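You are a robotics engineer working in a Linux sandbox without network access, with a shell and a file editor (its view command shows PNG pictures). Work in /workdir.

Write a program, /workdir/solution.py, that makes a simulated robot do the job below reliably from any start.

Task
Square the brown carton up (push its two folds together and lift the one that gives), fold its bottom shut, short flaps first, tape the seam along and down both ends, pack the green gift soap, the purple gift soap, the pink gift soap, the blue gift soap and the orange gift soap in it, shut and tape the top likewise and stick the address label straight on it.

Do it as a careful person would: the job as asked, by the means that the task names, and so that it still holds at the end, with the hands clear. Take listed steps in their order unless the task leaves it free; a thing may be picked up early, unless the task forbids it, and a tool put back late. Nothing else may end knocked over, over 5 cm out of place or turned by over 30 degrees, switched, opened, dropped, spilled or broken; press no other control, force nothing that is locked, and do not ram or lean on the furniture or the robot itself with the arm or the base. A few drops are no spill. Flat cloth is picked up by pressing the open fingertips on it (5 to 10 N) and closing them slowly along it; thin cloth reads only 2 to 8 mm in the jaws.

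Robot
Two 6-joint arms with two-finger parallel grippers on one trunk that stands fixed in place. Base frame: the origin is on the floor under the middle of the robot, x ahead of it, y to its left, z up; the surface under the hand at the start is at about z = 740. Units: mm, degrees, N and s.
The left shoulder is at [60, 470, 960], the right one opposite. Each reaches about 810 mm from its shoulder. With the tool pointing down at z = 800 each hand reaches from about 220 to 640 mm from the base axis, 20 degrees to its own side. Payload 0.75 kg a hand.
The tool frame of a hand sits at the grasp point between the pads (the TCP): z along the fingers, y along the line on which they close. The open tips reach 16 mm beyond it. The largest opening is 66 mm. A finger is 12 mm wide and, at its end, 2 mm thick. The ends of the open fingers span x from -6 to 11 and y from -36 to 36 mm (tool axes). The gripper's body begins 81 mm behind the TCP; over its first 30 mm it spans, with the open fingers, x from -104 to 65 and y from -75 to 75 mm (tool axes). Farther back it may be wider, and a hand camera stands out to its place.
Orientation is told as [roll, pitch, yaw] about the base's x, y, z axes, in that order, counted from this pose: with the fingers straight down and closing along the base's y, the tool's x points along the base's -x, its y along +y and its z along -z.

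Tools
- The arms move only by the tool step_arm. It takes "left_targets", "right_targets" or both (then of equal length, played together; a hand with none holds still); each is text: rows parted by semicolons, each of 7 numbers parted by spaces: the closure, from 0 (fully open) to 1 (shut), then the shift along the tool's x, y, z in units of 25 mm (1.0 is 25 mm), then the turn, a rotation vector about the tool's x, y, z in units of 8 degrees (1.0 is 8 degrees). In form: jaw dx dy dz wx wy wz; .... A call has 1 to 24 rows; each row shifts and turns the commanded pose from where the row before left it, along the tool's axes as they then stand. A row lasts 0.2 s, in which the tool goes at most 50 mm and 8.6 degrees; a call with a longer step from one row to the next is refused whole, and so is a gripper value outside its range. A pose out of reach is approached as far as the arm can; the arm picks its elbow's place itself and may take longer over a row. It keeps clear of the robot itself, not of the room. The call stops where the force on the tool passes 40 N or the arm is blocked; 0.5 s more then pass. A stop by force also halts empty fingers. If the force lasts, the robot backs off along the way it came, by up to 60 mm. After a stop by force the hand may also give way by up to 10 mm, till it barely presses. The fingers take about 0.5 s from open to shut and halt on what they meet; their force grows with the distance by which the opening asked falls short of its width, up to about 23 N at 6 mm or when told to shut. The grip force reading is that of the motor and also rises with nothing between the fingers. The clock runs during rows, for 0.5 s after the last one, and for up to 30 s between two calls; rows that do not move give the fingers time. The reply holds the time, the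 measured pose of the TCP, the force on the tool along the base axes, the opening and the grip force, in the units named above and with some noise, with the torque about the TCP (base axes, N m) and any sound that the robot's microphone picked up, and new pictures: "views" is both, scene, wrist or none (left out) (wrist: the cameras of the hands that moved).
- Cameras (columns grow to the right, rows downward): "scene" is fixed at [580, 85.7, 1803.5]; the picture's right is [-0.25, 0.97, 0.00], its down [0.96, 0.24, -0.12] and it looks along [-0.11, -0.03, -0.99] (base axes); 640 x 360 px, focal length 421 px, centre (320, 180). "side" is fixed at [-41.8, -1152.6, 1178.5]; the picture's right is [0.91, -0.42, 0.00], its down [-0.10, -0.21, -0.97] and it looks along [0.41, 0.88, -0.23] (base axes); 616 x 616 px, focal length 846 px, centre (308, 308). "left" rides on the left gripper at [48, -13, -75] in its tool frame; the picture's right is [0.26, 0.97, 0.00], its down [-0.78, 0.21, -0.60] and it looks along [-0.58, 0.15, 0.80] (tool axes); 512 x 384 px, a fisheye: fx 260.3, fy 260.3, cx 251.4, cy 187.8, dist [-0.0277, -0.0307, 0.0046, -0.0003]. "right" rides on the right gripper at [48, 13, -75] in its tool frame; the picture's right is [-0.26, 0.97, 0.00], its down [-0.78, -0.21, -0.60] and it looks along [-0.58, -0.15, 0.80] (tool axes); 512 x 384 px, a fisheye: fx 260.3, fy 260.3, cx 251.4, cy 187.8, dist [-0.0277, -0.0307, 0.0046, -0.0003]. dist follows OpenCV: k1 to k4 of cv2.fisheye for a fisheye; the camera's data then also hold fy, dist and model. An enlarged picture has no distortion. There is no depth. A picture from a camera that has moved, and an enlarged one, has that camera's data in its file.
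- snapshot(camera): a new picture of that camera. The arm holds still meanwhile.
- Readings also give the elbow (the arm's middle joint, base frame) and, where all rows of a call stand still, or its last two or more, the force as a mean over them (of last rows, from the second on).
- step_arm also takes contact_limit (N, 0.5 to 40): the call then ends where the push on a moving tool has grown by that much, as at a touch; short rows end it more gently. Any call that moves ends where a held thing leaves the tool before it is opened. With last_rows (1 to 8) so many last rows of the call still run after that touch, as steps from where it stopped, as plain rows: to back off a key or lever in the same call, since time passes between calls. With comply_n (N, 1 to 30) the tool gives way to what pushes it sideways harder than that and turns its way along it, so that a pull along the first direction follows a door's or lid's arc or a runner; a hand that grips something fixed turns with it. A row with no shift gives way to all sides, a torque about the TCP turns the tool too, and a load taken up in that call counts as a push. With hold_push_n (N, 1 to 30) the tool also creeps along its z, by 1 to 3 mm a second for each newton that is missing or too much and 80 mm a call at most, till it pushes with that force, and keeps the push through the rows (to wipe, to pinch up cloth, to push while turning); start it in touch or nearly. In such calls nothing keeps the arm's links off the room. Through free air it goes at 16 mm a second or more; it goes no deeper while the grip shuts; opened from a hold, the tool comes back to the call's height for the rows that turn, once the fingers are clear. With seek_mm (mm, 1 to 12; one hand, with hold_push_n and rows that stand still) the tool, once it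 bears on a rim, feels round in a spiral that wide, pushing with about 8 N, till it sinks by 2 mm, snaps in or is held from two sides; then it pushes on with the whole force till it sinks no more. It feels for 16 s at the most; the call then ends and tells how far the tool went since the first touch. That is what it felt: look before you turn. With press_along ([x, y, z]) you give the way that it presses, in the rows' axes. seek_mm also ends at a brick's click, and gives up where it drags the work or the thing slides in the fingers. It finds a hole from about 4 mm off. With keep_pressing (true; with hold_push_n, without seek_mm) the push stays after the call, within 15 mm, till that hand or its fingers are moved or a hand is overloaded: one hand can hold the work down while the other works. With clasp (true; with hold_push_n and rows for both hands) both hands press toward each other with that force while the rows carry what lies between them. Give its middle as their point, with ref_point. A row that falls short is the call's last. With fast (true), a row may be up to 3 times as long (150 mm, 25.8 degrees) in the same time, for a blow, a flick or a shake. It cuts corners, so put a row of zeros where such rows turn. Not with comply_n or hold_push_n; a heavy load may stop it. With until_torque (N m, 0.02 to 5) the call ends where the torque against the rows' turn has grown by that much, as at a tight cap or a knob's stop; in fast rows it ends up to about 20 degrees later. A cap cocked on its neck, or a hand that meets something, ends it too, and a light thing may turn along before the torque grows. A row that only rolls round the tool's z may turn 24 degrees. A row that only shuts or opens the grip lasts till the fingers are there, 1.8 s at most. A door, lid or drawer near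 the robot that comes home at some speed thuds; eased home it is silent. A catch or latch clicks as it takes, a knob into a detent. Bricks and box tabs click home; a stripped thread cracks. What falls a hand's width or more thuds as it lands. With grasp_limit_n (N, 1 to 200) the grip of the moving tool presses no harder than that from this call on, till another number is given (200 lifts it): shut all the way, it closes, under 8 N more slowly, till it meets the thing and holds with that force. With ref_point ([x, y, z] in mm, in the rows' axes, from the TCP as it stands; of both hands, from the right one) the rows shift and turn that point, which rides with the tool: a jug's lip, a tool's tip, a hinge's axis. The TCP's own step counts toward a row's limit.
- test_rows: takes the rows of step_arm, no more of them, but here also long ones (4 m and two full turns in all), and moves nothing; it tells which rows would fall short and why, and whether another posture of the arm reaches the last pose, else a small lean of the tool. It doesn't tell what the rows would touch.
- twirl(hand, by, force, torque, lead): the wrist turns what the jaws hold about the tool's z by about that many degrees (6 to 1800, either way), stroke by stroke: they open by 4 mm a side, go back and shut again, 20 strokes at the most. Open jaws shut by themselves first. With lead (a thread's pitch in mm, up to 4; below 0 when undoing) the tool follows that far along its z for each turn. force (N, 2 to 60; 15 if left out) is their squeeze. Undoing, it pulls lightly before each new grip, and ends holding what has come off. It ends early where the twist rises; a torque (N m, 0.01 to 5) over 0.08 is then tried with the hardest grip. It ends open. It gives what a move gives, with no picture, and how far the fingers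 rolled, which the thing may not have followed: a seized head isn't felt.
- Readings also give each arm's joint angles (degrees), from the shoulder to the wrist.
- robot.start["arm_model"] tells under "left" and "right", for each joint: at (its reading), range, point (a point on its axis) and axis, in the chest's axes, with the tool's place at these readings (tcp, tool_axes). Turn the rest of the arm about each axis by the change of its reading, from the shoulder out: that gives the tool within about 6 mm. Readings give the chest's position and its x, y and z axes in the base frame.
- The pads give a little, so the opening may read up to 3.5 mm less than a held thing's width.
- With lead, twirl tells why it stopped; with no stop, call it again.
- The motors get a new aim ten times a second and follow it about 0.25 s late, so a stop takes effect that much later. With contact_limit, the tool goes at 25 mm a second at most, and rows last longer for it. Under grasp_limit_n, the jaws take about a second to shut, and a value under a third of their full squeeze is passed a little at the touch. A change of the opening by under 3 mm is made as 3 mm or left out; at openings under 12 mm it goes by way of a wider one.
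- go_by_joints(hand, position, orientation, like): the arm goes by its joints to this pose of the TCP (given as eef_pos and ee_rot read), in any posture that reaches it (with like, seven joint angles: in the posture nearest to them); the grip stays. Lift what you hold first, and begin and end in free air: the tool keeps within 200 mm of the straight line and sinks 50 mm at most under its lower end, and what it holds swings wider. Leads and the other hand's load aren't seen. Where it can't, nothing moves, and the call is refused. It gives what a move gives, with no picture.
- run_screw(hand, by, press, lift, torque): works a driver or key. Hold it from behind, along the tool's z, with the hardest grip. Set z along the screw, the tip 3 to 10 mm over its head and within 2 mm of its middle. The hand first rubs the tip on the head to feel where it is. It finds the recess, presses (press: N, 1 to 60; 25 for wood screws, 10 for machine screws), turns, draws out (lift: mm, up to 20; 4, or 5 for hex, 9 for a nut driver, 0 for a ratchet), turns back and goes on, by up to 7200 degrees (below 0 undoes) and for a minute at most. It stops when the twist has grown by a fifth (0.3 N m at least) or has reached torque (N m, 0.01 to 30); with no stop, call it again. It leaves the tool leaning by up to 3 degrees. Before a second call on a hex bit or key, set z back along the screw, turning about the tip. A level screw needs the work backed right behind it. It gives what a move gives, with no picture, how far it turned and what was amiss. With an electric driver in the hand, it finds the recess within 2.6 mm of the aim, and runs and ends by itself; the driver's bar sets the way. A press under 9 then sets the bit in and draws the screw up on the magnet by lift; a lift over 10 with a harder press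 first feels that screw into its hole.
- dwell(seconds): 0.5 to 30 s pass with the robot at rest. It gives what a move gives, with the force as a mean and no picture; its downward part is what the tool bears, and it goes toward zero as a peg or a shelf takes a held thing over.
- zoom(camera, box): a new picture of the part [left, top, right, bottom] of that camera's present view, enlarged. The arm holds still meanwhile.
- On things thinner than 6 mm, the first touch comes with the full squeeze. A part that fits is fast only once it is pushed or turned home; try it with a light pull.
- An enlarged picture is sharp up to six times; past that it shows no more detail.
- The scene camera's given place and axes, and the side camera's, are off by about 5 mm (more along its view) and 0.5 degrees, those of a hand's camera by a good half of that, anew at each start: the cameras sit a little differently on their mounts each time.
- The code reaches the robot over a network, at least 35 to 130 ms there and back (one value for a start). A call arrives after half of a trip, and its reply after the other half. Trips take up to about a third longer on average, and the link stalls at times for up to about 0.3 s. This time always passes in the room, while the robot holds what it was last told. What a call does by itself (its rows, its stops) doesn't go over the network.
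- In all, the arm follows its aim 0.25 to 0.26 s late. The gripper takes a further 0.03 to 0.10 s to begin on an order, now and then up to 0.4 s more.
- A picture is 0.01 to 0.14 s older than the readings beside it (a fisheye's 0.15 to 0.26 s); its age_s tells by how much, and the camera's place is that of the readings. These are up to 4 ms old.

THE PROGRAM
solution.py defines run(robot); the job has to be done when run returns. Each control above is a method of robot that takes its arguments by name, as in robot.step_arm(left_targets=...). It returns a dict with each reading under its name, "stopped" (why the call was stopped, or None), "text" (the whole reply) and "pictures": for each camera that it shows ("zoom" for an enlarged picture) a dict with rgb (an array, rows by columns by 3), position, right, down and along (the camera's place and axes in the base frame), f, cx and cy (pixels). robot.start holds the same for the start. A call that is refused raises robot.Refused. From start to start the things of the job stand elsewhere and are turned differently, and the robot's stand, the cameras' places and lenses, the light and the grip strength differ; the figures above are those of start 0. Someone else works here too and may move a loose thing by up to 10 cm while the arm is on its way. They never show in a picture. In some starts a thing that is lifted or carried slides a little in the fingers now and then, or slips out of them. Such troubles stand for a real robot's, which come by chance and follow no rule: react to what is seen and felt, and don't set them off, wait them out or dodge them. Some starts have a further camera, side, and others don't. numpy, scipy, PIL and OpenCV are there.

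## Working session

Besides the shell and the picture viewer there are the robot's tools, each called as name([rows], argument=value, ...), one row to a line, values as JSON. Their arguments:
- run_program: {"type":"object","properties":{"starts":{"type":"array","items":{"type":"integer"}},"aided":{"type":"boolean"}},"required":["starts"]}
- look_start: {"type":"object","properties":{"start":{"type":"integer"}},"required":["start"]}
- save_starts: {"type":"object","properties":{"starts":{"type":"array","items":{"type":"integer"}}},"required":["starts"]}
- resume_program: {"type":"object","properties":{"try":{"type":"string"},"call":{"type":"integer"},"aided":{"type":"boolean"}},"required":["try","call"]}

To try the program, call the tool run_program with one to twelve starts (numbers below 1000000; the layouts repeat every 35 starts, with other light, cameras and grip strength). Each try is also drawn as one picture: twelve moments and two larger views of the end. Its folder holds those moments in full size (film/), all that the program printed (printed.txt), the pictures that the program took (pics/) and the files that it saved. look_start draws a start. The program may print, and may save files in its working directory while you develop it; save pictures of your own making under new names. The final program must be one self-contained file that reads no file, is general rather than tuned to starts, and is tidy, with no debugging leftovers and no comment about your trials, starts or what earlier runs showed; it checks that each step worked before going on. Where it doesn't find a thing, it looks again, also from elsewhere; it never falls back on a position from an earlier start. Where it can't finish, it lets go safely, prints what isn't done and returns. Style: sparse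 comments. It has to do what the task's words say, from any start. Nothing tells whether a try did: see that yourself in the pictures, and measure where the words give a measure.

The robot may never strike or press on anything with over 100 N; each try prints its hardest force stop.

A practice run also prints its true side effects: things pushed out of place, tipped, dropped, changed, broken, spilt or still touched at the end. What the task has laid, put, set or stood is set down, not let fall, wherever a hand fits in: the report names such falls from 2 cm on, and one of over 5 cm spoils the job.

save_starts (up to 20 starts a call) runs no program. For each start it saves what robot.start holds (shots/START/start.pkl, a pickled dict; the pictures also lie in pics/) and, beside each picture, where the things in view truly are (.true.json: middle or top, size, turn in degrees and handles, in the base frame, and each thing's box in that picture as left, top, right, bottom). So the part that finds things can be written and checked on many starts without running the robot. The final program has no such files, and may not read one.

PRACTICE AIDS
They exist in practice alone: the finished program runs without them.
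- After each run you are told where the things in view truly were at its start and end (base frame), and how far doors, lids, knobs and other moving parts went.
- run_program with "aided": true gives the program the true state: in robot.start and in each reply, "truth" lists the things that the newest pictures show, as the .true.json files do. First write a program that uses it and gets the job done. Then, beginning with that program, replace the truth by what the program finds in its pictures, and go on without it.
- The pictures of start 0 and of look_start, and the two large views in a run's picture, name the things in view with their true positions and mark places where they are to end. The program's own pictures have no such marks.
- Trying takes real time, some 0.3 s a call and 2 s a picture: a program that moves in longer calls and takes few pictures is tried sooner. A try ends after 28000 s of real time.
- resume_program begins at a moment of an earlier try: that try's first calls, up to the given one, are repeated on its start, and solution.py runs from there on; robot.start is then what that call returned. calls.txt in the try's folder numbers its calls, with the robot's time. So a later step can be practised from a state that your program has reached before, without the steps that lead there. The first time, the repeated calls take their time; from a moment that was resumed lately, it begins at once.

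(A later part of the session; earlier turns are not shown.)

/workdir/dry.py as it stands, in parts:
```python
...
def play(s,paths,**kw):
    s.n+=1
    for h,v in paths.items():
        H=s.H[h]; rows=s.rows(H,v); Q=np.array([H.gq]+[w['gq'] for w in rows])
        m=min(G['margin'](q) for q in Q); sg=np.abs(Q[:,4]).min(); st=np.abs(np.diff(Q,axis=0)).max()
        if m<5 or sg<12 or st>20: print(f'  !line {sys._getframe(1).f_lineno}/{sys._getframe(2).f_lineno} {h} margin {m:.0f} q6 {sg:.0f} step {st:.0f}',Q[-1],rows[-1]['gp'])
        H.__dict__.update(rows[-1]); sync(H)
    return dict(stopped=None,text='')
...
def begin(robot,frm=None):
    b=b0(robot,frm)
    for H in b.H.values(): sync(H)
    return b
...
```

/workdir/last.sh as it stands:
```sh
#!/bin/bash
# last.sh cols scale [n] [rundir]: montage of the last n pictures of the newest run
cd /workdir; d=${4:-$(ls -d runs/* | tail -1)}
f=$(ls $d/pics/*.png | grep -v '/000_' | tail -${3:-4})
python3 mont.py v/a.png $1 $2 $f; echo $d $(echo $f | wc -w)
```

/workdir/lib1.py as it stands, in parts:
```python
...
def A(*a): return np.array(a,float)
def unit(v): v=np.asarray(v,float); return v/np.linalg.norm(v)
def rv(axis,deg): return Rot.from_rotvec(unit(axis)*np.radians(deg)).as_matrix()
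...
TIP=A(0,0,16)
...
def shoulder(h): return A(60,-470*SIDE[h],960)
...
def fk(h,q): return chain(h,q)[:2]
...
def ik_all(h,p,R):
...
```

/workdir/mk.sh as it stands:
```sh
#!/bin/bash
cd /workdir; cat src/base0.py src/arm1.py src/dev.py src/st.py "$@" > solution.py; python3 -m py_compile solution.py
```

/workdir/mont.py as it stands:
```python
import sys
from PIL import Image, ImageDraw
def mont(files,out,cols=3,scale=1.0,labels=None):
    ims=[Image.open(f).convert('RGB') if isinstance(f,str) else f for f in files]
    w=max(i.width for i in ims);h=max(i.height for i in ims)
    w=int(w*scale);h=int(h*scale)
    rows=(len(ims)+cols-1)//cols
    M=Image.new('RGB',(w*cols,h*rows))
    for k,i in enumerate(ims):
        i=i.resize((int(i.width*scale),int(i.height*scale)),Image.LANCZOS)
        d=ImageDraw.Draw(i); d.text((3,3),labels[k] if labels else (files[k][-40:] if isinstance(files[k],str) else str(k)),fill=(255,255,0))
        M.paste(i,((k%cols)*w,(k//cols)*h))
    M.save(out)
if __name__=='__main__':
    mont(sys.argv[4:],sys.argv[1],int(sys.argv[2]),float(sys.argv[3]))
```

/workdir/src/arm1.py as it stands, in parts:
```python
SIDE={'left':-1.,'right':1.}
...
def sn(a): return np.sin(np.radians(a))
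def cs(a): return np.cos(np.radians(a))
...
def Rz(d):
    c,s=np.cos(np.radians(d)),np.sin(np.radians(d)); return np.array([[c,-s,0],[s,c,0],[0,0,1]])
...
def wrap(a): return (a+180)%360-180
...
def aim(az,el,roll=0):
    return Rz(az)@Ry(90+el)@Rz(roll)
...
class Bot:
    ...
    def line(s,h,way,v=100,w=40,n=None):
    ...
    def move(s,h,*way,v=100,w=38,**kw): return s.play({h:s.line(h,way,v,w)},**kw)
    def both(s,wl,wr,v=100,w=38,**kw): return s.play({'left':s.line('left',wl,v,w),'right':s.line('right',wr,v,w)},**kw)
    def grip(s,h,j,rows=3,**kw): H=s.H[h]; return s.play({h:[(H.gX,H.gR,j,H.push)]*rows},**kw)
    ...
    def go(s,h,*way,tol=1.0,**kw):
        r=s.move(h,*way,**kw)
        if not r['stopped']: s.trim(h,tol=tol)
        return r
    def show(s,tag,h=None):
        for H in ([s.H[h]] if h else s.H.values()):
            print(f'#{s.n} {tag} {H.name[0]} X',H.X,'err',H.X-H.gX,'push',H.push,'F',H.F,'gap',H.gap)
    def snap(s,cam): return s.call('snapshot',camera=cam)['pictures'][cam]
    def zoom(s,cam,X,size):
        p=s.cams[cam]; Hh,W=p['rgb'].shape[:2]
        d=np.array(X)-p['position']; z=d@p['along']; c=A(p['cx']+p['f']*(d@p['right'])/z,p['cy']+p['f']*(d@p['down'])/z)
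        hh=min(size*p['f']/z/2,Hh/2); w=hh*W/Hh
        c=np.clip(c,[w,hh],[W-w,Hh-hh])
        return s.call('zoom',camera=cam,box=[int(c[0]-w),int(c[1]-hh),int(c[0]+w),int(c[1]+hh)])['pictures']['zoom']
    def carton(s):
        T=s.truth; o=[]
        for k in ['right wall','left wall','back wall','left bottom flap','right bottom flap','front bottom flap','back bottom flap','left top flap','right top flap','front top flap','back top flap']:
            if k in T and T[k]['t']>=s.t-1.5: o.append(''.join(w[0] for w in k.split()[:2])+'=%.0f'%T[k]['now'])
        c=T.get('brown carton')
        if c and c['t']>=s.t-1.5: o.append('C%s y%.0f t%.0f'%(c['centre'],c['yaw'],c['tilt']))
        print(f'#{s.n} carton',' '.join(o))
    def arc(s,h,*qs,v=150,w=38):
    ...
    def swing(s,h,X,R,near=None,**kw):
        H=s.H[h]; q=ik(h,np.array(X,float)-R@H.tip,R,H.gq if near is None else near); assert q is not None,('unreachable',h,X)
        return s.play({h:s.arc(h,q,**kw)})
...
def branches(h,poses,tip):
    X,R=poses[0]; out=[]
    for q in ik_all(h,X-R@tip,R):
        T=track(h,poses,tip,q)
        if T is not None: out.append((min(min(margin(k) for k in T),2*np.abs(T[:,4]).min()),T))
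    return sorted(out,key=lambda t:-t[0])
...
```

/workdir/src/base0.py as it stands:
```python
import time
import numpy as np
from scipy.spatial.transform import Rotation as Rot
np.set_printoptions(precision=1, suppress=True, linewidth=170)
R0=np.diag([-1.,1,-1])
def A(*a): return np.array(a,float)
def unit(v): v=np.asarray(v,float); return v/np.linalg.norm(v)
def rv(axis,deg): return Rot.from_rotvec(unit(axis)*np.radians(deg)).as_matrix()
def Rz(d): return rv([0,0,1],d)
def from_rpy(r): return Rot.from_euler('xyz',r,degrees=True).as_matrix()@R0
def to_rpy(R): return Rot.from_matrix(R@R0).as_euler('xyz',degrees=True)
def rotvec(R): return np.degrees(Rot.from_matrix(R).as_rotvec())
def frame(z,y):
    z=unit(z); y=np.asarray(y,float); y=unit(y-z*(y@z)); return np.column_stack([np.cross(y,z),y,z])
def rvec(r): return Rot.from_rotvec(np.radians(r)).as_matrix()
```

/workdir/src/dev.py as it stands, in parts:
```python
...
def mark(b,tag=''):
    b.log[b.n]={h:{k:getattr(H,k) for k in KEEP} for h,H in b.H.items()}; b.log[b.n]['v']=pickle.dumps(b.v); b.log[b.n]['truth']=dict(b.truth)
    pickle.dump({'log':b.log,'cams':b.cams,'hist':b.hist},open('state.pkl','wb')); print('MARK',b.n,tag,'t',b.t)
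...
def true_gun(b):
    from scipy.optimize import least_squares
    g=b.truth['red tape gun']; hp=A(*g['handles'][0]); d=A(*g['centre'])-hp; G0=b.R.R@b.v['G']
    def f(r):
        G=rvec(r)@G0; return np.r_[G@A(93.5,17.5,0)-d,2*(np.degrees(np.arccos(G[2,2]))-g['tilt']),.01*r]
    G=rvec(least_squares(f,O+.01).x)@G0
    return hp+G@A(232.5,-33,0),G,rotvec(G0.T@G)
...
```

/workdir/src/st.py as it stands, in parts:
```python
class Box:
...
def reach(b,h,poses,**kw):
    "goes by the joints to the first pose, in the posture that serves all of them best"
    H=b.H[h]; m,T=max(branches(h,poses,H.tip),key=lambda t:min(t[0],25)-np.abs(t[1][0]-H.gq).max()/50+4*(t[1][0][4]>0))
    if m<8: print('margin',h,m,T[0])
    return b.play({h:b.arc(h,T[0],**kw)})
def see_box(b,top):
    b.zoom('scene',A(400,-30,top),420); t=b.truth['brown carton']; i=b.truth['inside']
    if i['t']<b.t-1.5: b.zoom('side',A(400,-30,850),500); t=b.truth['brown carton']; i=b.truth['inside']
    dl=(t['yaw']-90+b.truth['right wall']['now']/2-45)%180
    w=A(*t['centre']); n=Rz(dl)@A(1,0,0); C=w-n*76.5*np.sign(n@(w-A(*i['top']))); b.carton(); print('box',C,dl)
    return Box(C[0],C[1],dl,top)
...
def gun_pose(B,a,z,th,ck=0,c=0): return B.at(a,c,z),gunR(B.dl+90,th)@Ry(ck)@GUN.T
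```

View /workdir/v/a.png

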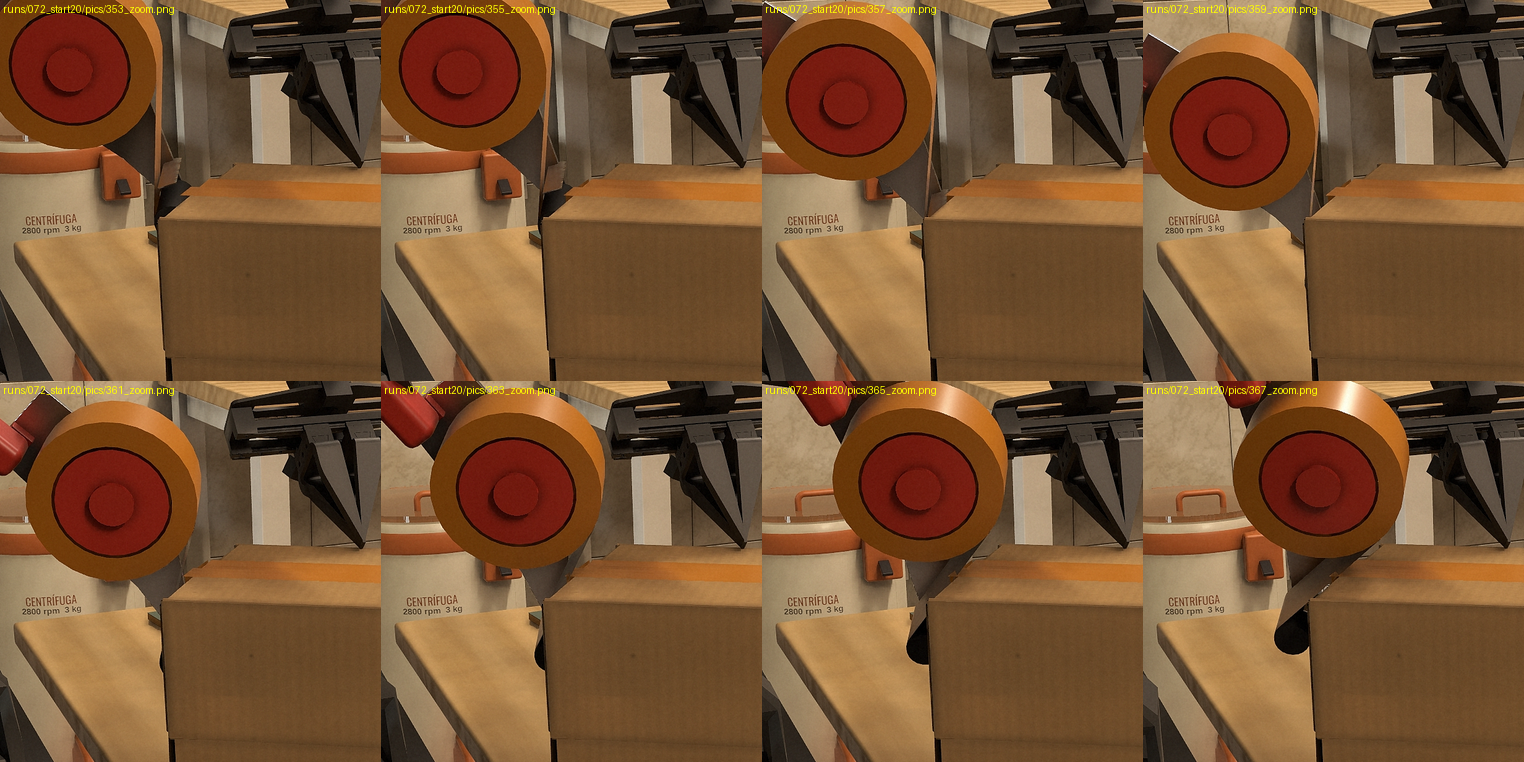

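```bash
cd /workdir
cat > src/e2.py <<'E'
def put_gun(b,hp,yaw):
    H=b.R; H.tip=O; G=Rz(yaw); R=aim(yaw,58,180); P=hp+G@A(40,0,3)
    m,T=branches('right',[(P+Z*220,R),(P,R)],O)[0]; print(T)
    b.play({'right':b.arc('right',A(10,0,90,0,60,-60),T[0])})
    def at(a): return P+G@A(192*(1-cs(a)),0,192*sn(a))
    b.go('right',(at(23)+Z*25,)); b.zoom('side',P,400); b.move('right',(at(23),),(at(19),),v=30); b.show('touch','right')
    b.grip('right',1,rows=3,grasp_limit_n=9); H.load=.2
    b.move('right',*[(at(a),) for a in (14,8,0)],v=30); b.show('down','right'); b.zoom('side',P,400)
    H.load=0; b.grip('right',.3,rows=4,grasp_limit_n=200); b.move('right',(P-R[:,2]*60+Z*30,),(P+Z*200,aim(yaw,80,180)))
def run(robot):
    b=begin(robot,('072_start20',313)); H=b.R; L=b.L; B=Box(*b.v['B']); u,n=B.u,B.n
    b.move('right',(H.gX+u*25,None,None,O),v=30); b.move('right',(H.gX+Z*130,))
    b.both([(L.gX+Z*40,None,None,O),(L.gX+Z*90+u*60+n*40,)],[gun_pose(B,0,90,0,12)]); mark(b)
    put_gun(b,A(364,-334,778),1); b.zoom('scene',A(420,-340,770),350); print(b.truth['red tape gun']); mark(b)
    b.swing('left',B.at(230,0,0),aim(B.dl-90,35)); b.snap('left')
    reach(b,'right',[(B.at(-200,-60,90),aim(B.dl+20,60))]); b.snap('right'); b.zoom('scene',B.at(0,0,0),300); mark(b)
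E
./mk.sh src/e2.py && python3 dry.py; rm -f v/a.png
```

```text
[[  29.5  -13.3  121.9  -21.1   44.7 -139.9]
 [  29.5   18.7  137.6   71.5  -15.5 -226.1]]
  !line 149/329 right margin 19 q6 15 step 20 [  23.7   -1.9  108.2   -4.3   64.5 -155.7] [ 404.  -333.3  981. ]
{'name': 'red tape gun', 'centre': [221.0, 1.0, 983.0], 'size': [307.0, 125.0, 58.0], 'yaw': -12.0, 'tilt': 99, 'foot_top_z': [829.0, 1136.0], 'handles': [[144.0, 21.0, 1034.0]], 't': 406.1}
  !line 216/335 left margin 52 q6 2 step 6 [ 89.4   9.3 126.2  95.6 -42.2 -58.5] [197.6  58.7 918.2]
dry ok
```

```bash
cd /workdir && cat lib1.py | head -20; cat > t7.py <<'E'
from lib1 import *
for hp,yaw in [(A(364,-334,778),1),(A(312,-202,778),0),(A(440,-426,778),0),(A(312,-426,778),0),(A(440,-202,778),0)]:
  for el in (45,58,68,80,90):
    R=aim(yaw,el,180); P=hp+A(40,0,3)
    print(hp,el,[np.round(q).astype(int).tolist() for z in (0,130,220) for q in ik_all('right',P+Z*z,R)[:1]])
E
python3 t7.py
```

```text
import time
import numpy as np
from scipy.spatial.transform import Rotation as Rot
np.set_printoptions(precision=1, suppress=True, linewidth=170)
R0=np.diag([-1.,1,-1])
def A(*a): return np.array(a,float)
def unit(v): v=np.asarray(v,float); return v/np.linalg.norm(v)
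def rv(axis,deg): return Rot.from_rotvec(unit(axis)*np.radians(deg)).as_matrix()
def Rz(d): return rv([0,0,1],d)
def from_rpy(r): return Rot.from_euler('xyz',r,degrees=True).as_matrix()@R0
def to_rpy(R): return Rot.from_matrix(R@R0).as_euler('xyz',degrees=True)
def rotvec(R): return np.degrees(Rot.from_matrix(R).as_rotvec())
def frame(z,y):
    z=unit(z); y=np.asarray(y,float); y=unit(y-z*(y@z)); return np.column_stack([np.cross(y,z),y,z])
def rvec(r): return Rot.from_rotvec(np.radians(r)).as_matrix()
SIDE={'left':-1.,'right':1.}
LIM=np.array([[-175,175],[-104,70],[2,178],[-175,175],[-105,126],[-175,175]],float)
STICK=A(.13,.29,.2,.18,.24,.13)
STICK_LOAD=A(0,.055,.045,0,0,0)
SAG=A(0,.11,.1,.6,.35,0)
[ 364. -334.  778.] 45 [[33, 23, 143, -137, 34, -13], [33, -6, 141, -78, 23, -78], [33, -17, 131, -43, 34, -118]]
[ 364. -334.  778.] 58 [[29, 19, 138, -109, 15, -46], [29, -5, 132, -33, 27, -125], [29, -13, 122, -21, 45, -140]]
[ 364. -334.  778.] 68 [[27, 18, 132, -43, 14, -113], [27, -2, 125, -15, 37, -144], [27, -9, 114, -11, 55, -150]]
[ 364. -334.  778.] 80 [[24, 20, 123, -8, 27, -150], [24, 3, 116, -5, 51, -155], [24, -3, 105, -4, 68, -156]]
[ 364. -334.  778.] 90 [[22, 24, 116, 0, 40, -159], [22, 8, 109, 0, 63, -159], [22, 3, 98, 0, 79, -159]]
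[ 312. -202.  778.] 45 [[61, 27, 130, -94, 38, -33], [61, 5, 127, -65, 43, -71], [61, -5, 119, -51, 53, -92]]
[ 312. -202.  778.] 58 [[55, 24, 126, -70, 28, -62], [55, 4, 121, -40, 42, -97], [55, -4, 112, -31, 57, -111]]
[ 312. -202.  778.] 68 [[51, 23, 122, -41, 26, -93], [51, 6, 116, -24, 47, -115], [51, -1, 106, -19, 63, -122]]
[ 312. -202.  778.] 80 [[46, 25, 116, -13, 34, -123], [46, 9, 109, -9, 56, -129], [46, 3, 98, -8, 72, -132]]
[ 312. -202.  778.] 90 [[43, 27, 109, 0, 43, -137], [43, 13, 102, 0, 65, -137], [43, 8, 91, 0, 81, -137]]
[ 440. -426.  778.] 45 [[9, 25, 135, -165, 26, -7], [9, 1, 133, -74, 7, -99], [9, -10, 124, -17, 22, -158]]
[ 440. -426.  778.] 58 [[8, 23, 128, -124, 5, -49], [8, 3, 123, -11, 23, -163], [8, -5, 113, -7, 40, -168]]
[ 440. -426.  778.] 68 [[7, 24, 121, -12, 14, -162], [7, 6, 115, -5, 37, -170], [7, -1, 105, -3, 54, -171]]
[ 440. -426.  778.] 80 [[7, 27, 112, -2, 32, -172], [7, 12, 105, -1, 54, -173], [7, 6, 94, -1, 70, -173]]
[ 440. -426.  778.] 90 [[6, 31, 103, 0, 46, -174], [6, 17, 96, 0, 67, -174], [6, 13, 85, 0, 83, -174]]
[ 312. -426.  778.] 45 [[16, 20, 160, -164, 45, 0], [16, -22, 156, -79, 12, -90], [16, -36, 145, -24, 30, -148]]
[ 312. -426.  778.] 58 [[13, 12, 154, -158, 19, -10], [13, -20, 148, -19, 22, -151], [13, -30, 135, -10, 44, -161]]
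[ 312. -426.  778.] 68 [[11, 10, 148, -90, 4, -80], [11, -16, 140, -8, 34, -163], [11, -24, 128, -5, 55, -166]]
[ 312. -426.  778.] 80 [[10, 12, 140, -5, 18, -165], [10, -10, 132, -2, 48, -169], [10, -17, 120, -2, 67, -170]]
[ 312. -426.  778.] 90 [[9, 15, 133, 0, 32, -171], [9, -4, 125, 0, 59, -171], [9, -11, 113, 0, 77, -171]]
[ 440. -202.  778.] 45 [[44, 35, 112, -94, 29, -51], [44, 17, 109, -61, 34, -89], [44, 9, 102, -45, 44, -110]]
[ 440. -202.  778.] 58 [[40, 34, 105, -54, 25, -93], [40, 18, 101, -32, 40, -118], [40, 12, 92, -25, 54, -129]]
[ 440. -202.  778.] 68 [[38, 35, 99, -26, 31, -122], [38, 21, 93, -18, 50, -133], [38, 16, 83, -15, 64, -138]]
[ 440. -202.  778.] 80 [[35, 38, 90, -8, 45, -140], [35, 26, 83, -6, 63, -143], [35, 22, 71, -6, 79, -144]]
[ 440. -202.  778.] 90 [[33, 42, 81, 0, 57, -147], [33, 31, 73, 0, 76, -147], [33, 29, 59, 0, 91, -147]]
```

```bash
cd /workdir && sed -i 's/R=aim(yaw,58,180); P=hp/R=aim(yaw,72,180); P=hp/; s/at(23)+Z\*25/at(37)+Z*25/; s/(at(23),),(at(19),)/(at(37),),(at(33),)/; s/for a in (14,8,0)/for a in (26,18,9,0)/' src/e2.py && ./mk.sh src/e2.py && python3 dry.py; rm -f v/a.png
```

```text
[[  25.7   -7.1  111.4   -8.6   59.5 -152. ]
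 [  25.7   18.8  129.   -25.6   17.4 -131.8]]
{'name': 'red tape gun', 'centre': [221.0, 1.0, 983.0], 'size': [307.0, 125.0, 58.0], 'yaw': -12.0, 'tilt': 99, 'foot_top_z': [829.0, 1136.0], 'handles': [[144.0, 21.0, 1034.0]], 't': 406.1}
  !line 216/335 left margin 52 q6 2 step 6 [ 89.4   9.3 126.2  95.6 -42.2 -58.5] [197.6  58.7 918.2]
dry ok
```

resume_program(try="072_start20", call=313, aided=true)

```text
start 20: the program ran to its end; ended at 443 s after 21 calls; force stops 0; side effects: none; picture: runs/073_start20/film.png
truly, at the start (base frame, mm): brown carton middle [478.0, 74.0, 742.0], turned -85.0 degrees; green gift soap middle [615.0, 306.0, 764.0], turned 100.0 degrees; brown carton inside top [438.0, 70.0, 818.0], turned -85.0 degrees; purple gift soap middle [602.0, 415.0, 764.0], turned 93.0 degrees; pink gift soap middle [531.0, 296.0, 764.0], turned 95.0 degrees; blue gift soap middle [517.0, 405.0, 764.0], turned 102.0 degrees; orange gift soap middle [440.0, 340.0, 764.0], turned 99.0 degrees; address label middle [372.0, -438.0, 824.0], turned -89.0 degrees; brown carton back bottom flap middle [408.0, -83.0, 751.0], turned to 0.0 degrees (shut 90.0, open 0.0); brown carton right bottom flap middle [415.0, -118.0, 744.0], turned to -0.0 degrees (shut 90.0, open 0.0); brown carton front bottom flap middle [394.0, 66.0, 742.0], turned to 0.0 degrees (shut 90.0, open 0.0); brown carton back wall middle [491.0, -76.0, 751.0], turned to 178.0 degrees (shut 90.0, open 0.0); brown carton left bottom flap middle [395.0, 101.0, 748.0], turned to 0.0 degrees (shut 90.0, open 0.0); brown carton right wall middle [495.0, -111.0, 744.0], turned to 2.0 degrees (shut 90.0, open 0.0); soap board middle [524.0, 351.0, 744.0], turned 97.0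 degrees; brown carton left wall middle [474.0, 109.0, 748.0], turned to 2.0 degrees (shut 90.0, open 0.0)
truly, at the end (base frame, mm): brown carton middle [441.0, -15.0, 861.0], turned 147.0 degrees; green gift soap middle [615.0, 306.0, 764.0], turned 100.0 degrees; brown carton inside top [399.0, -80.0, 901.0], turned 147.0 degrees; purple gift soap middle [602.0, 415.0, 764.0], turned 93.0 degrees; pink gift soap middle [531.0, 296.0, 764.0], turned 95.0 degrees; blue gift soap middle [517.0, 405.0, 764.0], turned 102.0 degrees; orange gift soap middle [440.0, 340.0, 764.0], turned 99.0 degrees; address label middle [372.0, -439.0, 824.0], turned -89.0 degrees; brown carton right wall middle [303.0, -17.0, 861.0], turned to 87.6 degrees (shut 90.0, open 0.0); brown carton right bottom flap middle [334.0, -39.0, 903.0], turned to 90.0 degrees (shut 90.0, open 0.0); brown carton left bottom flap middle [460.0, -117.0, 900.0], turned to 94.3 degrees (shut 90.0, open 0.0); brown carton left wall middle [491.0, -139.0, 861.0], turned to 87.6 degrees (shut 90.0, open 0.0); brown carton right top flap middle [303.0, -17.0, 782.0], turned to -0.0 degrees (shut 90.0, open 0.0); brown carton back bottom flap middle [373.0, -109.0, 907.0], turned to 90.3 degrees (shut 90.0, open 0.0); red tape gun middle [462.0, -316.0, 778.0], turned 1.0 degrees; brown carton front bottom flap middle [420.0, -47.0, 907.0], turned to 90.3 degrees (shut 90.0, open 0.0)
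truly, parts that move: brown carton back bottom flap turns from 90 (shut) to 0 (open) degrees: 0 at the start, 0 to 90.3 on the way, 90.3 at the end; brown carton right bottom flap turns from 90 (shut) to 0 (open) degrees: -0 at the start, -0 to 90 on the way, 90 at the end; brown carton front bottom flap turns from 90 (shut) to 0 (open) degrees: 0 at the start, 0 to 90.3 on the way, 90.3 at the end; brown carton back wall turns from 90 (shut) to 0 (open) degrees: 178 at the start, 92.4 to 178 on the way, 92.4 at the end; brown carton left bottom flap turns from 90 (shut) to 0 (open) degrees: 0 at the start, 0 to 94.3 on the way, 94.3 at the end; brown carton right wall turns from 90 (shut) to 0 (open) degrees: 2 at the start, 2 to 87.6 on the way, 87.6 at the end; brown carton left wall turns from 90 (shut) to 0 (open) degrees: 2 at the start, 2 to 87.6 on the way, 87.6 at the end; brown carton front top flap turns from 90 (shut) to 0 (open) degrees: -0.1 at the start, -1 to 0.2 on the way, 0.2 at the end
MARK 316  t 412.4
[[  25.7   -7.1  111.4   -8.6   59.5 -152. ]
 [  25.7   18.8  129.   -25.6   17.4 -131.8]]
#323 touch r X [ 434.7 -330.8  886.7] err [-0.3  2.   1.1] push [0. 0. 0.] F [-4.5 -0.2  9.3] gap 22.4
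#325 down r X [ 404.9 -336.2  782.6] err [ 0.9 -2.9  1.6] push [0. 0. 0.] F [-5.1 -3.4 10.4] gap 23.0
{'name': 'red tape gun', 'centre': [462.0, -316.0, 778.0], 'size': [307.0, 125.0, 58.0], 'yaw': 1.0, 'tilt': 0, 'foot_top_z': [749.0, 807.0], 'handles': [[369.0, -335.0, 778.0]], 't': 435.2}
MARK 329  t 435.2
MARK 334  t 442.6
```

```bash
cd /workdir && ./last.sh 3 0.8 6
```

```text
runs/073_start20 6
```

View /workdir/v/a.png

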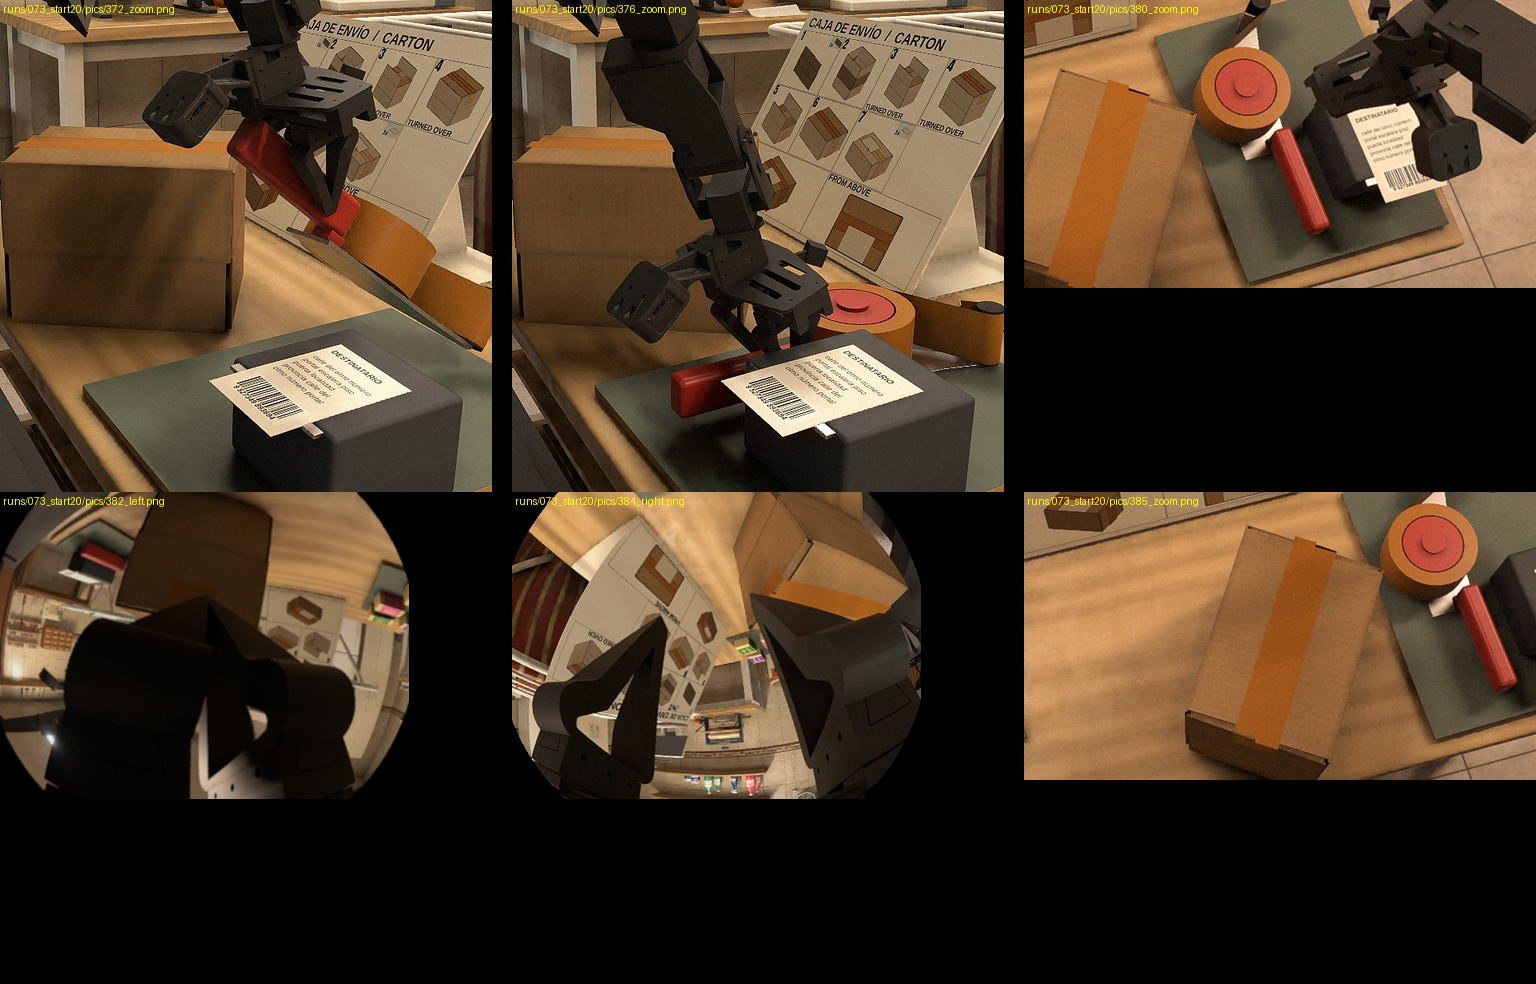

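```bash
cd /workdir && python3 -c "
from PIL import Image
d='runs/073_start20/pics/'
a=Image.open(d+'382_left.png').crop((150,0,370,170)).point(lambda v:min(255,int(v*2.2))).resize((660,510),Image.LANCZOS)
b=Image.open(d+'384_right.png').crop((260,0,480,170)).resize((660,510),Image.LANCZOS)
c=Image.open(d+'385_zoom.png').crop((170,230,390,360)).point(lambda v:min(255,int(v*1.5))).resize((660,390),Image.LANCZOS)
e=Image.open(d+'385_zoom.png').crop((250,10,470,140)).resize((660,390),Image.LANCZOS)
m=Image.new('RGB',(1320,900)); m.paste(a,(0,0)); m.paste(b,(660,0)); m.paste(c,(0,510)); m.paste(e,(660,510)); m.save('v/a.png')"
```

```text
(no output)
```

View /workdir/v/a.png

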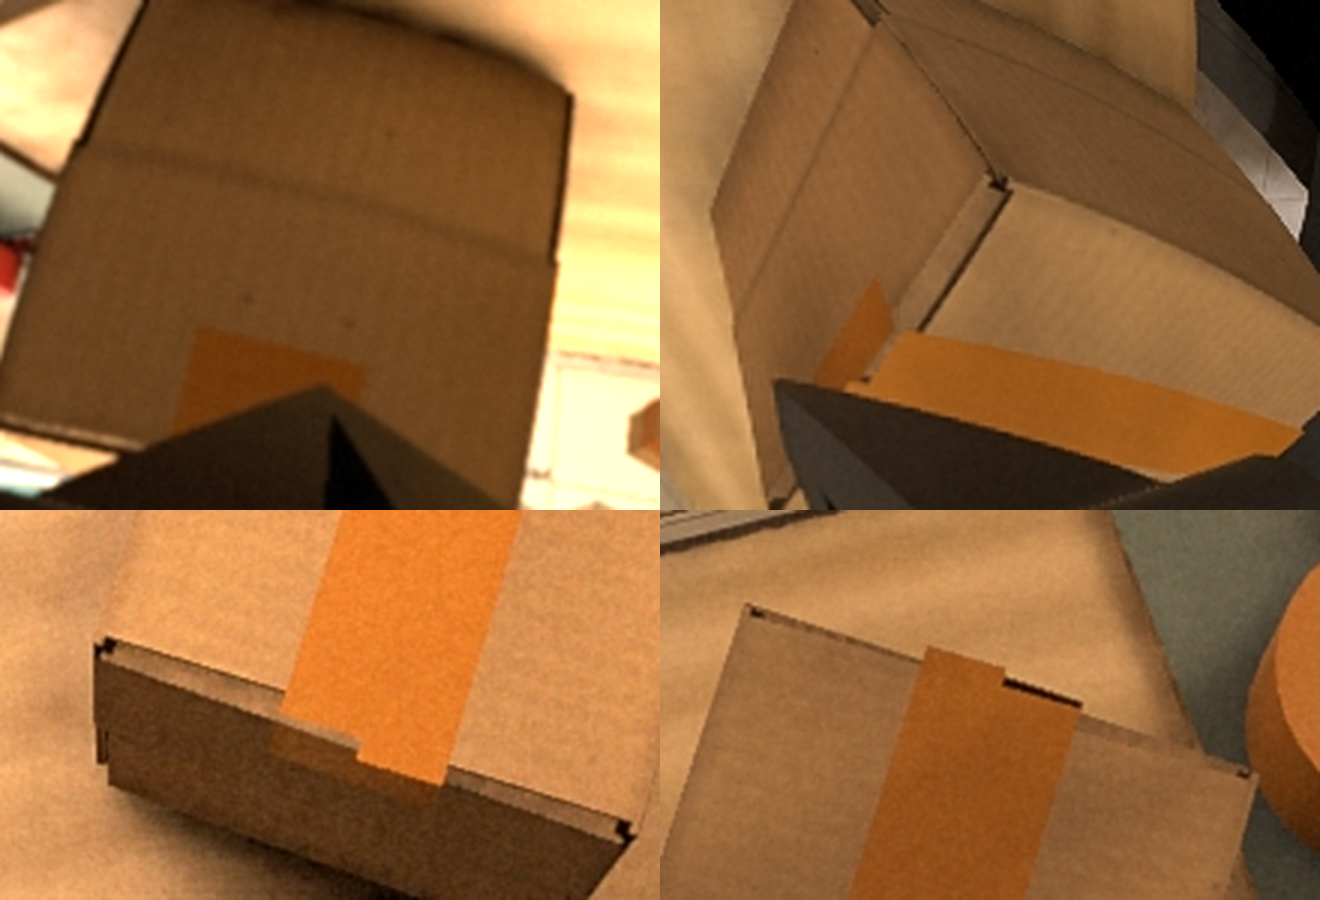

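```bash
cd /workdir
cat > t8.py <<'E'
from lib1 import *
exec(open('src/st.py').read())
def wd(h,q): p,R=fk(h,q); return np.linalg.norm(p-199.7*R[:,2]-shoulder(h))
for C,dl in [((399,-80),57),((399,-40),50),((340,-40),55),((420,25),50),((330,25),58)]:
  B=Box(*C,dl,909)
  for s in (1,-1):
    for r0 in (0,180):
      for skew in (0,):
        poses=[]
        for t in np.linspace(0,1,19):
            z=np.interp(t,[0,.12,.88,1],[849,930,930,800]); k=np.clip((t-.08)/.84,0,1); p=np.interp(k,[0,1],[40,-40])
            poses.append((B.at(0,-78,z-909),rv(B.n,180*k*s)@aim(dl,p,r0)))
        br=branches('right',poses,TIP)
        for m,T in br[:1]: print(C,dl,s,r0,'m %.0f'%m,T[0].astype(int),T[9].astype(int),T[-1].astype(int),'wd',int(min(wd('right',q) for q in T)))
E
python3 t8.py
```

```text
(399, -80) 57 1 0 m -20 [  42   11  136  145   20 -156] [ 38  19 146 161  77 -85] [ 42  21 136 156  29  11] wd 224
(399, -80) 57 1 180 m 18 [  42   11  136  -34  -20 -156] [ 38  19 146 -18 -77 -85] [ 42  21 136 -23 -29  11] wd 224
(399, -80) 57 -1 0 m 6 [ 42  11 136 -34 -20  23] [ 38  19 146 -18 -77 -85] [  42   21  136  -23  -29 -168] wd 224
(399, -80) 57 -1 180 m -20 [ 42  11 136 145  20  23] [ 38  19 146 161  77 -85] [  42   21  136  156   29 -168] wd 224
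(399, -40) 50 1 0 m -2 [ 53  14 130   8 -15  -6] [ 53  21 141   3 -72  88] [ 53  23 130   5 -24 176] wd 255
(399, -40) 50 1 180 m -45 [  53   14  130 -171   15   -6] [  53   21  141 -176   72   88] [  53   23  130 -174   24  176] wd 255
(399, -40) 50 -1 0 m -13 [ 53  14 130   8 -15  -6] [ 53  21 141   3 -72 -91] [  53   23  130    5  -24 -183] wd 255
(399, -40) 50 -1 180 m 2 [ 53  14 130   8 -15 173] [ 53  21 141   3 -72  88] [ 53  23 130   5 -24  -3] wd 255
(340, -40) 55 1 0 m -2 [ 58  10 138   8 -18  -5] [ 59  19 148   4 -77  89] [ 58  20 138   5 -29 177] wd 221
(340, -40) 55 1 180 m -43 [  58   10  138 -171   18   -5] [  59   19  148 -175   77   89] [  58   20  138 -174   29  177] wd 221
(340, -40) 55 -1 0 m -12 [ 58  10 138   8 -18  -5] [ 59  19 148   4 -77 -90] [  58   20  138    5  -29 -182] wd 221
(340, -40) 55 -1 180 m 1 [ 58  10 138   8 -18 174] [ 59  19 148   4 -77  89] [ 58  20 138   5 -29  -2] wd 221
(420, 25) 50 1 0 m 3 [ 56  22 115  30  -9 -26] [ 57  26 127   8 -64  86] [ 56  30 115  17 -16 167] wd 319
(420, 25) 50 1 180 m -42 [  56   22  115 -149    9  -26] [  57   26  127 -171   64   86] [  56   30  115 -162   16  167] wd 319
(420, 25) 50 -1 0 m -38 [ 56  22 115  30  -9 -26] [ 57  26 127   8 -64 -93] [  56   30  115   17  -16 -192] wd 319
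(420, 25) 50 -1 180 m 4 [ 56  22 115  30  -9 153] [ 57  26 127   8 -64  86] [ 56  30 115  17 -16 -12] wd 319
(330, 25) 58 1 0 m 2 [ 63  16 126  18 -14 -14] [ 65  22 137   7 -70  87] [ 63  25 127  11 -22 172] wd 271
(330, 25) 58 1 180 m -39 [  63   16  126 -161   14  -14] [  65   22  137 -172   70   87] [  63   25  127 -168   22  172] wd 271
(330, 25) 58 -1 0 m -22 [ 63  16 126  18 -14 -14] [ 65  22 137   7 -70 -92] [  63   25  127   11  -22 -187] wd 271
(330, 25) 58 -1 180 m 9 [ 63  16 126  18 -14 165] [ 65  22 137   7 -70  87] [ 63  25 127  11 -22  -7] wd 271
```

```bash
cd /workdir && sed -n '/^def put_gun/,/^def run/p' src/e2.py | grep -v '^def run' | sed "s/; print(T)//; s/b.zoom('side',P,400); //; s/; b.zoom('side',P,400)//; s/; b.show('touch','right')//; s/; b.show('down','right')//" >> src/st.py; cat >> src/st.py <<'E'
def carry(b,B,z0,B2,z1,flip):
    "clasps the long walls: the right hand's open tips steer, the left hand's tip is the counter-point"
    def pose(t,s,r0,back=0):
        k=np.clip((t-.1)/.8,0,1); dl=B.dl+(B2.dl-B.dl)*k; n=Rz(dl)@A(1,0,0)
        c=B.C+(B2.C-B.C)*k+Z*np.interp(t,[0,.15,.85,1],[z0,935,935,z1] if flip else [z0,z0,z1,z1])
        R=rv(n,180*k*s*flip+r0[1])@aim(dl,38-66*k if flip else 28,r0[0])
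        az=np.degrees(np.arctan2(*(c-shoulder('left'))[1::-1]))
        return (c+n*(78.5+back),aim(dl+180+np.clip(wrap(az-dl-180),-25,25),28)),(c-n*(81+back),R)
    ts=np.linspace(0,1,21 if flip else 5)
    def score(o):
        br=branches('right',[pose(t,*o)[1] for t in ts],TIP); return br[0][0] if br else -99
    o=max([(s,(180*flip,k)) for s in (1,-1) for k in (-25,25)],key=score); print(o,score(o))
    for i,h in enumerate(SIDE):
        H=b.H[h]; H.tip=TIP; H.jaw=1-i; X,R=pose(0,*o,30)[i]
        reach(b,h,[(X+Z*(1000-z0),R)]+[pose(t,*o)[i] for t in ts]); b.go(h,(X,))
    b.both(*[[pose(0,*o,2)[i]] for i in (0,1)],v=40)
    def push(t,i): return pose(t,*o)[i]+(None,6*unit(pose(t,*o)[1-i][0]-pose(t,*o)[i][0])*(1-.5*i))
    b.both(*[[push(0,i)] for i in (0,1)],v=20); b.show('clasp')
    for part in (ts[1:8],ts[8:14],ts[14:]) if flip else (ts[1:],):
        W=[[push(t,i) for t in part] for i in (0,1)]
        b.play({h:b.line(h,W[i],n=2 if flip else 4) for i,h in enumerate(SIDE)}); b.show('carry'); b.zoom('side',b.R.X+B.n*80,600)
    b.both(*[[pose(1,*o,3)[i]+(None,O)] for i in (0,1)],v=20)
    b.both(*[[pose(1,*o,40)[i],(pose(1,*o,60)[i][0]+Z*170,)] for i in (0,1)])
E
cat > src/e2.py <<'E'
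def run(robot):
    b=begin(robot,('073_start20',334)); B=Box(399,-80,57,909)
    b.move('left',(b.L.gX+Z*120,)); b.move('right',(b.R.gX+Z*40,))
    carry(b,B,849,Box(410,20,90,835),798,1); b.zoom('scene',A(410,20,800),400); b.carton(); print(b.truth['inside']); mark(b)
E
./mk.sh src/e2.py && python3 dry.py; rm -f v/a.png
```

```text
(-1, (180, -25)) 30.095181918760574
margin right -43.94678308557275 [ 53.1 -17.3 136.  116.8 -13.3  40.1]
  !line 279/344 right margin 42 q6 0 step 4 [ 53.1 -17.3 136.  116.8 -13.3  40.1] [ 328.2 -181.4 1008.9]
  !line 149/185 right margin 32 q6 12 step 22 [ 53.1  10.2 146.4  21.7 -33.8 139.2] [ 328.2 -181.4  857.9]
{'name': 'brown carton inside', 'top': [399.0, -80.0, 901.0], 'size': [208.0, 138.0], 'yaw': 147.0, 't': 442.6}
dry ok
```

```bash
cd /workdir && python3 - <<'E'
s=open('src/st.py').read()
s=s.replace('''def see_box''','''def arrive(b,h,poses,lift=24,**kw):
    "like reach, but comes down on the first pose from above, by the shoulder"
    H=b.H[h]; m,T=max(branches(h,poses,H.tip),key=lambda t:min(t[0],25)-np.abs(t[1][0]-H.gq).max()/50)
    if m<8: print('margin',h,m,T[0])
    return b.play({h:b.arc(h,T[0]-A(0,lift,0,0,0,0),T[0],**kw)})
def leave(b,*hs,lift=24): return b.play({h:b.arc(h,b.H[h].gq-A(0,lift,0,0,0,0)) for h in hs})
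def see_box''')
s=s.replace('''X,R=pose(0,*o,30)[i]
        reach(b,h,[(X+Z*(1000-z0),R)]+[pose(t,*o)[i] for t in ts]); b.go(h,(X,))''','''
        arrive(b,h,[pose(0,*o,45)[i]]+[pose(t,*o)[i] for t in ts])''')
s=s.replace("b.both(*[[pose(1,*o,40)[i],(pose(1,*o,60)[i][0]+Z*170,)] for i in (0,1)])","b.both(*[[pose(1,*o,55)[i]] for i in (0,1)]); leave(b,*SIDE,lift=32)")
open('src/st.py','w').write(s)
E
./mk.sh src/e2.py && python3 dry.py; rm -f v/a.png
```

```text
(-1, (180, -25)) 30.095181918760574
  !line 284/350 right margin 29 q6 2 step 8 [ 52.8   8.6 149.5  20.6 -35.1 140.3] [ 320.  -194.   857.9]
{'name': 'brown carton inside', 'top': [399.0, -80.0, 901.0], 'size': [208.0, 138.0], 'yaw': 147.0, 't': 442.6}
dry ok
```

resume_program(try="073_start20", call=334, aided=true)

```text
start 20: the program ran to its end; ended at 486 s after 18 calls; force stops 3, the hardest at 46 N; side effects: none; picture: runs/074_start20/film.png
truly, at the start (base frame, mm): brown carton middle [478.0, 74.0, 742.0], turned -85.0 degrees; green gift soap middle [615.0, 306.0, 764.0], turned 100.0 degrees; brown carton inside top [438.0, 70.0, 818.0], turned -85.0 degrees; purple gift soap middle [602.0, 415.0, 764.0], turned 93.0 degrees; pink gift soap middle [531.0, 296.0, 764.0], turned 95.0 degrees; blue gift soap middle [517.0, 405.0, 764.0], turned 102.0 degrees; orange gift soap middle [440.0, 340.0, 764.0], turned 99.0 degrees; address label middle [372.0, -438.0, 824.0], turned -89.0 degrees; brown carton back bottom flap middle [408.0, -83.0, 751.0], turned to 0.0 degrees (shut 90.0, open 0.0); brown carton right bottom flap middle [415.0, -118.0, 744.0], turned to -0.0 degrees (shut 90.0, open 0.0); brown carton front bottom flap middle [394.0, 66.0, 742.0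], turned to 0.0 degrees (shut 90.0, open 0.0); brown carton back wall middle [491.0, -76.0, 751.0], turned to 178.0 degrees (shut 90.0, open 0.0); brown carton left bottom flap middle [395.0, 101.0, 748.0], turned to 0.0 degrees (shut 90.0, open 0.0); brown carton right wall middle [495.0, -111.0, 744.0], turned to 2.0 degrees (shut 90.0, open 0.0); soap board middle [524.0, 351.0, 744.0], turned 97.0 degrees; brown carton left wall middle [474.0, 109.0, 748.0], turned to 2.0 degrees (shut 90.0, open 0.0)
truly, at the end (base frame, mm): brown carton middle [541.0, 52.0, 861.0], turned 142.0 degrees; green gift soap middle [615.0, 306.0, 764.0], turned 100.0 degrees; brown carton inside top [494.0, -9.0, 901.0], turned 142.0 degrees; purple gift soap middle [602.0, 415.0, 764.0], turned 93.0 degrees; pink gift soap middle [531.0, 296.0, 764.0], turned 95.0 degrees; blue gift soap middle [517.0, 405.0, 764.0], turned 102.0 degrees; orange gift soap middle [440.0, 340.0, 764.0], turned 99.0 degrees; address label middle [372.0, -439.0, 824.0], turned -89.0 degrees; brown carton right bottom flap middle [432.0, 37.0, 903.0], turned to 90.0 degrees (shut 90.0, open 0.0); brown carton front bottom flap middle [517.0, 21.0, 907.0], turned to 90.2 degrees (shut 90.0, open 0.0); brown carton right wall middle [403.0, 61.0, 861.0], turned to 87.6 degrees (shut 90.0, open 0.0); brown carton back bottom flap middle [465.0, -36.0, 907.0], turned to 90.3 degrees (shut 90.0, open 0.0); brown carton left bottom flap middle [551.0, -51.0, 901.0], turned to 93.9 degrees (shut 90.0, open 0.0); brown carton right top flap middle [403.0, 61.0, 782.0], turned to -0.0 degrees (shut 90.0, open 0.0); brown carton back wall middle [442.0, -66.0, 861.0], turned to 92.4 degrees (shut 90.0, open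 0.0); brown carton front top flap middle [539.0, 50.0, 778.0], turned to 3.1 degrees (shut 90.0, open 0.0)
truly, parts that move: brown carton back bottom flap turns from 90 (shut) to 0 (open) degrees: 0 at the start, 0 to 90.3 on the way, 90.3 at the end; brown carton right bottom flap turns from 90 (shut) to 0 (open) degrees: -0 at the start, -0 to 90 on the way, 90 at the end; brown carton front bottom flap turns from 90 (shut) to 0 (open) degrees: 0 at the start, 0 to 90.3 on the way, 90.2 at the end; brown carton back wall turns from 90 (shut) to 0 (open) degrees: 178 at the start, 92.4 to 178 on the way, 92.4 at the end; brown carton left bottom flap turns from 90 (shut) to 0 (open) degrees: 0 at the start, 0 to 94.3 on the way, 93.9 at the end; brown carton right wall turns from 90 (shut) to 0 (open) degrees: 2 at the start, 2 to 87.6 on the way, 87.6 at the end; brown carton left wall turns from 90 (shut) to 0 (open) degrees: 2 at the start, 2 to 87.6 on the way, 87.6 at the end; brown carton front top flap turns from 90 (shut) to 0 (open) degrees: -0.3 at the start, -0.3 to 3.1 on the way, 3.1 at the end
(-1, (180, -25)) 30.095181918760574
#342 clasp l X [438.7 -17.6 854.5] err [-3.1 -3.4  5.5] push [-3.3 -5.   0. ] F [-9.6 12.4  3.5] gap 0.0
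#342 clasp r X [ 355.2 -147.6  848. ] err [ 0.3  0.3 -1. ] push [1.6 2.5 0. ] F [-5.6 -7.8  3.3] gap 65.7
#343 carry l X [412.3   7.6 941.4] err [-20.4 -16.    6.4] push [-2.3 -5.5  0. ] F [12.2 -8.9 -4.1] gap 0.0
#343 carry r X [ 367.2 -117.3  941.9] err [-4.   6.2  6.9] push [1.2 2.8 0. ] F [-5.4 -4.3 10.6] gap 64.5
#345 carry l X [402.4  51.4 941.1] err [-18.3 -14.6   6.1] push [-1.1 -5.9  0. ] F [10.2 -7.4 -5.1] gap 0.0
#345 carry r X [389.8 -87.1 937.1] err [-2.3  3.9  2.1] push [0.5 3.  0. ] F [ 0.   0.2 -9. ] gap 65.7
STOP 347 stopped in row 14 (right hand): the force on the tool passed its limit at 40 N (the readings are from after the stop); the commanded pose is now the measured one
#347 carry l X [397.6  84.6 838. ] err [0. 0. 0.] push [0. 0. 0.] F [ 1.7 -2.  -7.2] gap 0.0
#347 carry r X [422.4 -37.5 896.4] err [0. 0. 0.] push [0. 0. 0.] F [ 6.6  5.2 -2.5] gap 65.9
STOP 349 stopped in row 21 (right hand): the force on the tool passed its limit at 40 N (the readings are from after the stop); the commanded pose is now the measured one
STOP 350 stopped in row 7 (right hand): the force on the tool passed its limit at 46 N (the readings are from after the stop); the commanded pose is now the measured one
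#352 carton rw=88 bw=92 lb=94 rb=90 fb=90 bb=90 rt=-0 ft=3 C[541.0, 52.0, 861.0] y142 t90
{'name': 'brown carton inside', 'top': [494.0, -9.0, 901.0], 'size': [208.0, 138.0], 'yaw': 142.0, 't': 485.4}
MARK 352  t 485.4
```

```bash
cd /workdir && ./last.sh 4 0.7 4
```

```text
runs/074_start20 4
```

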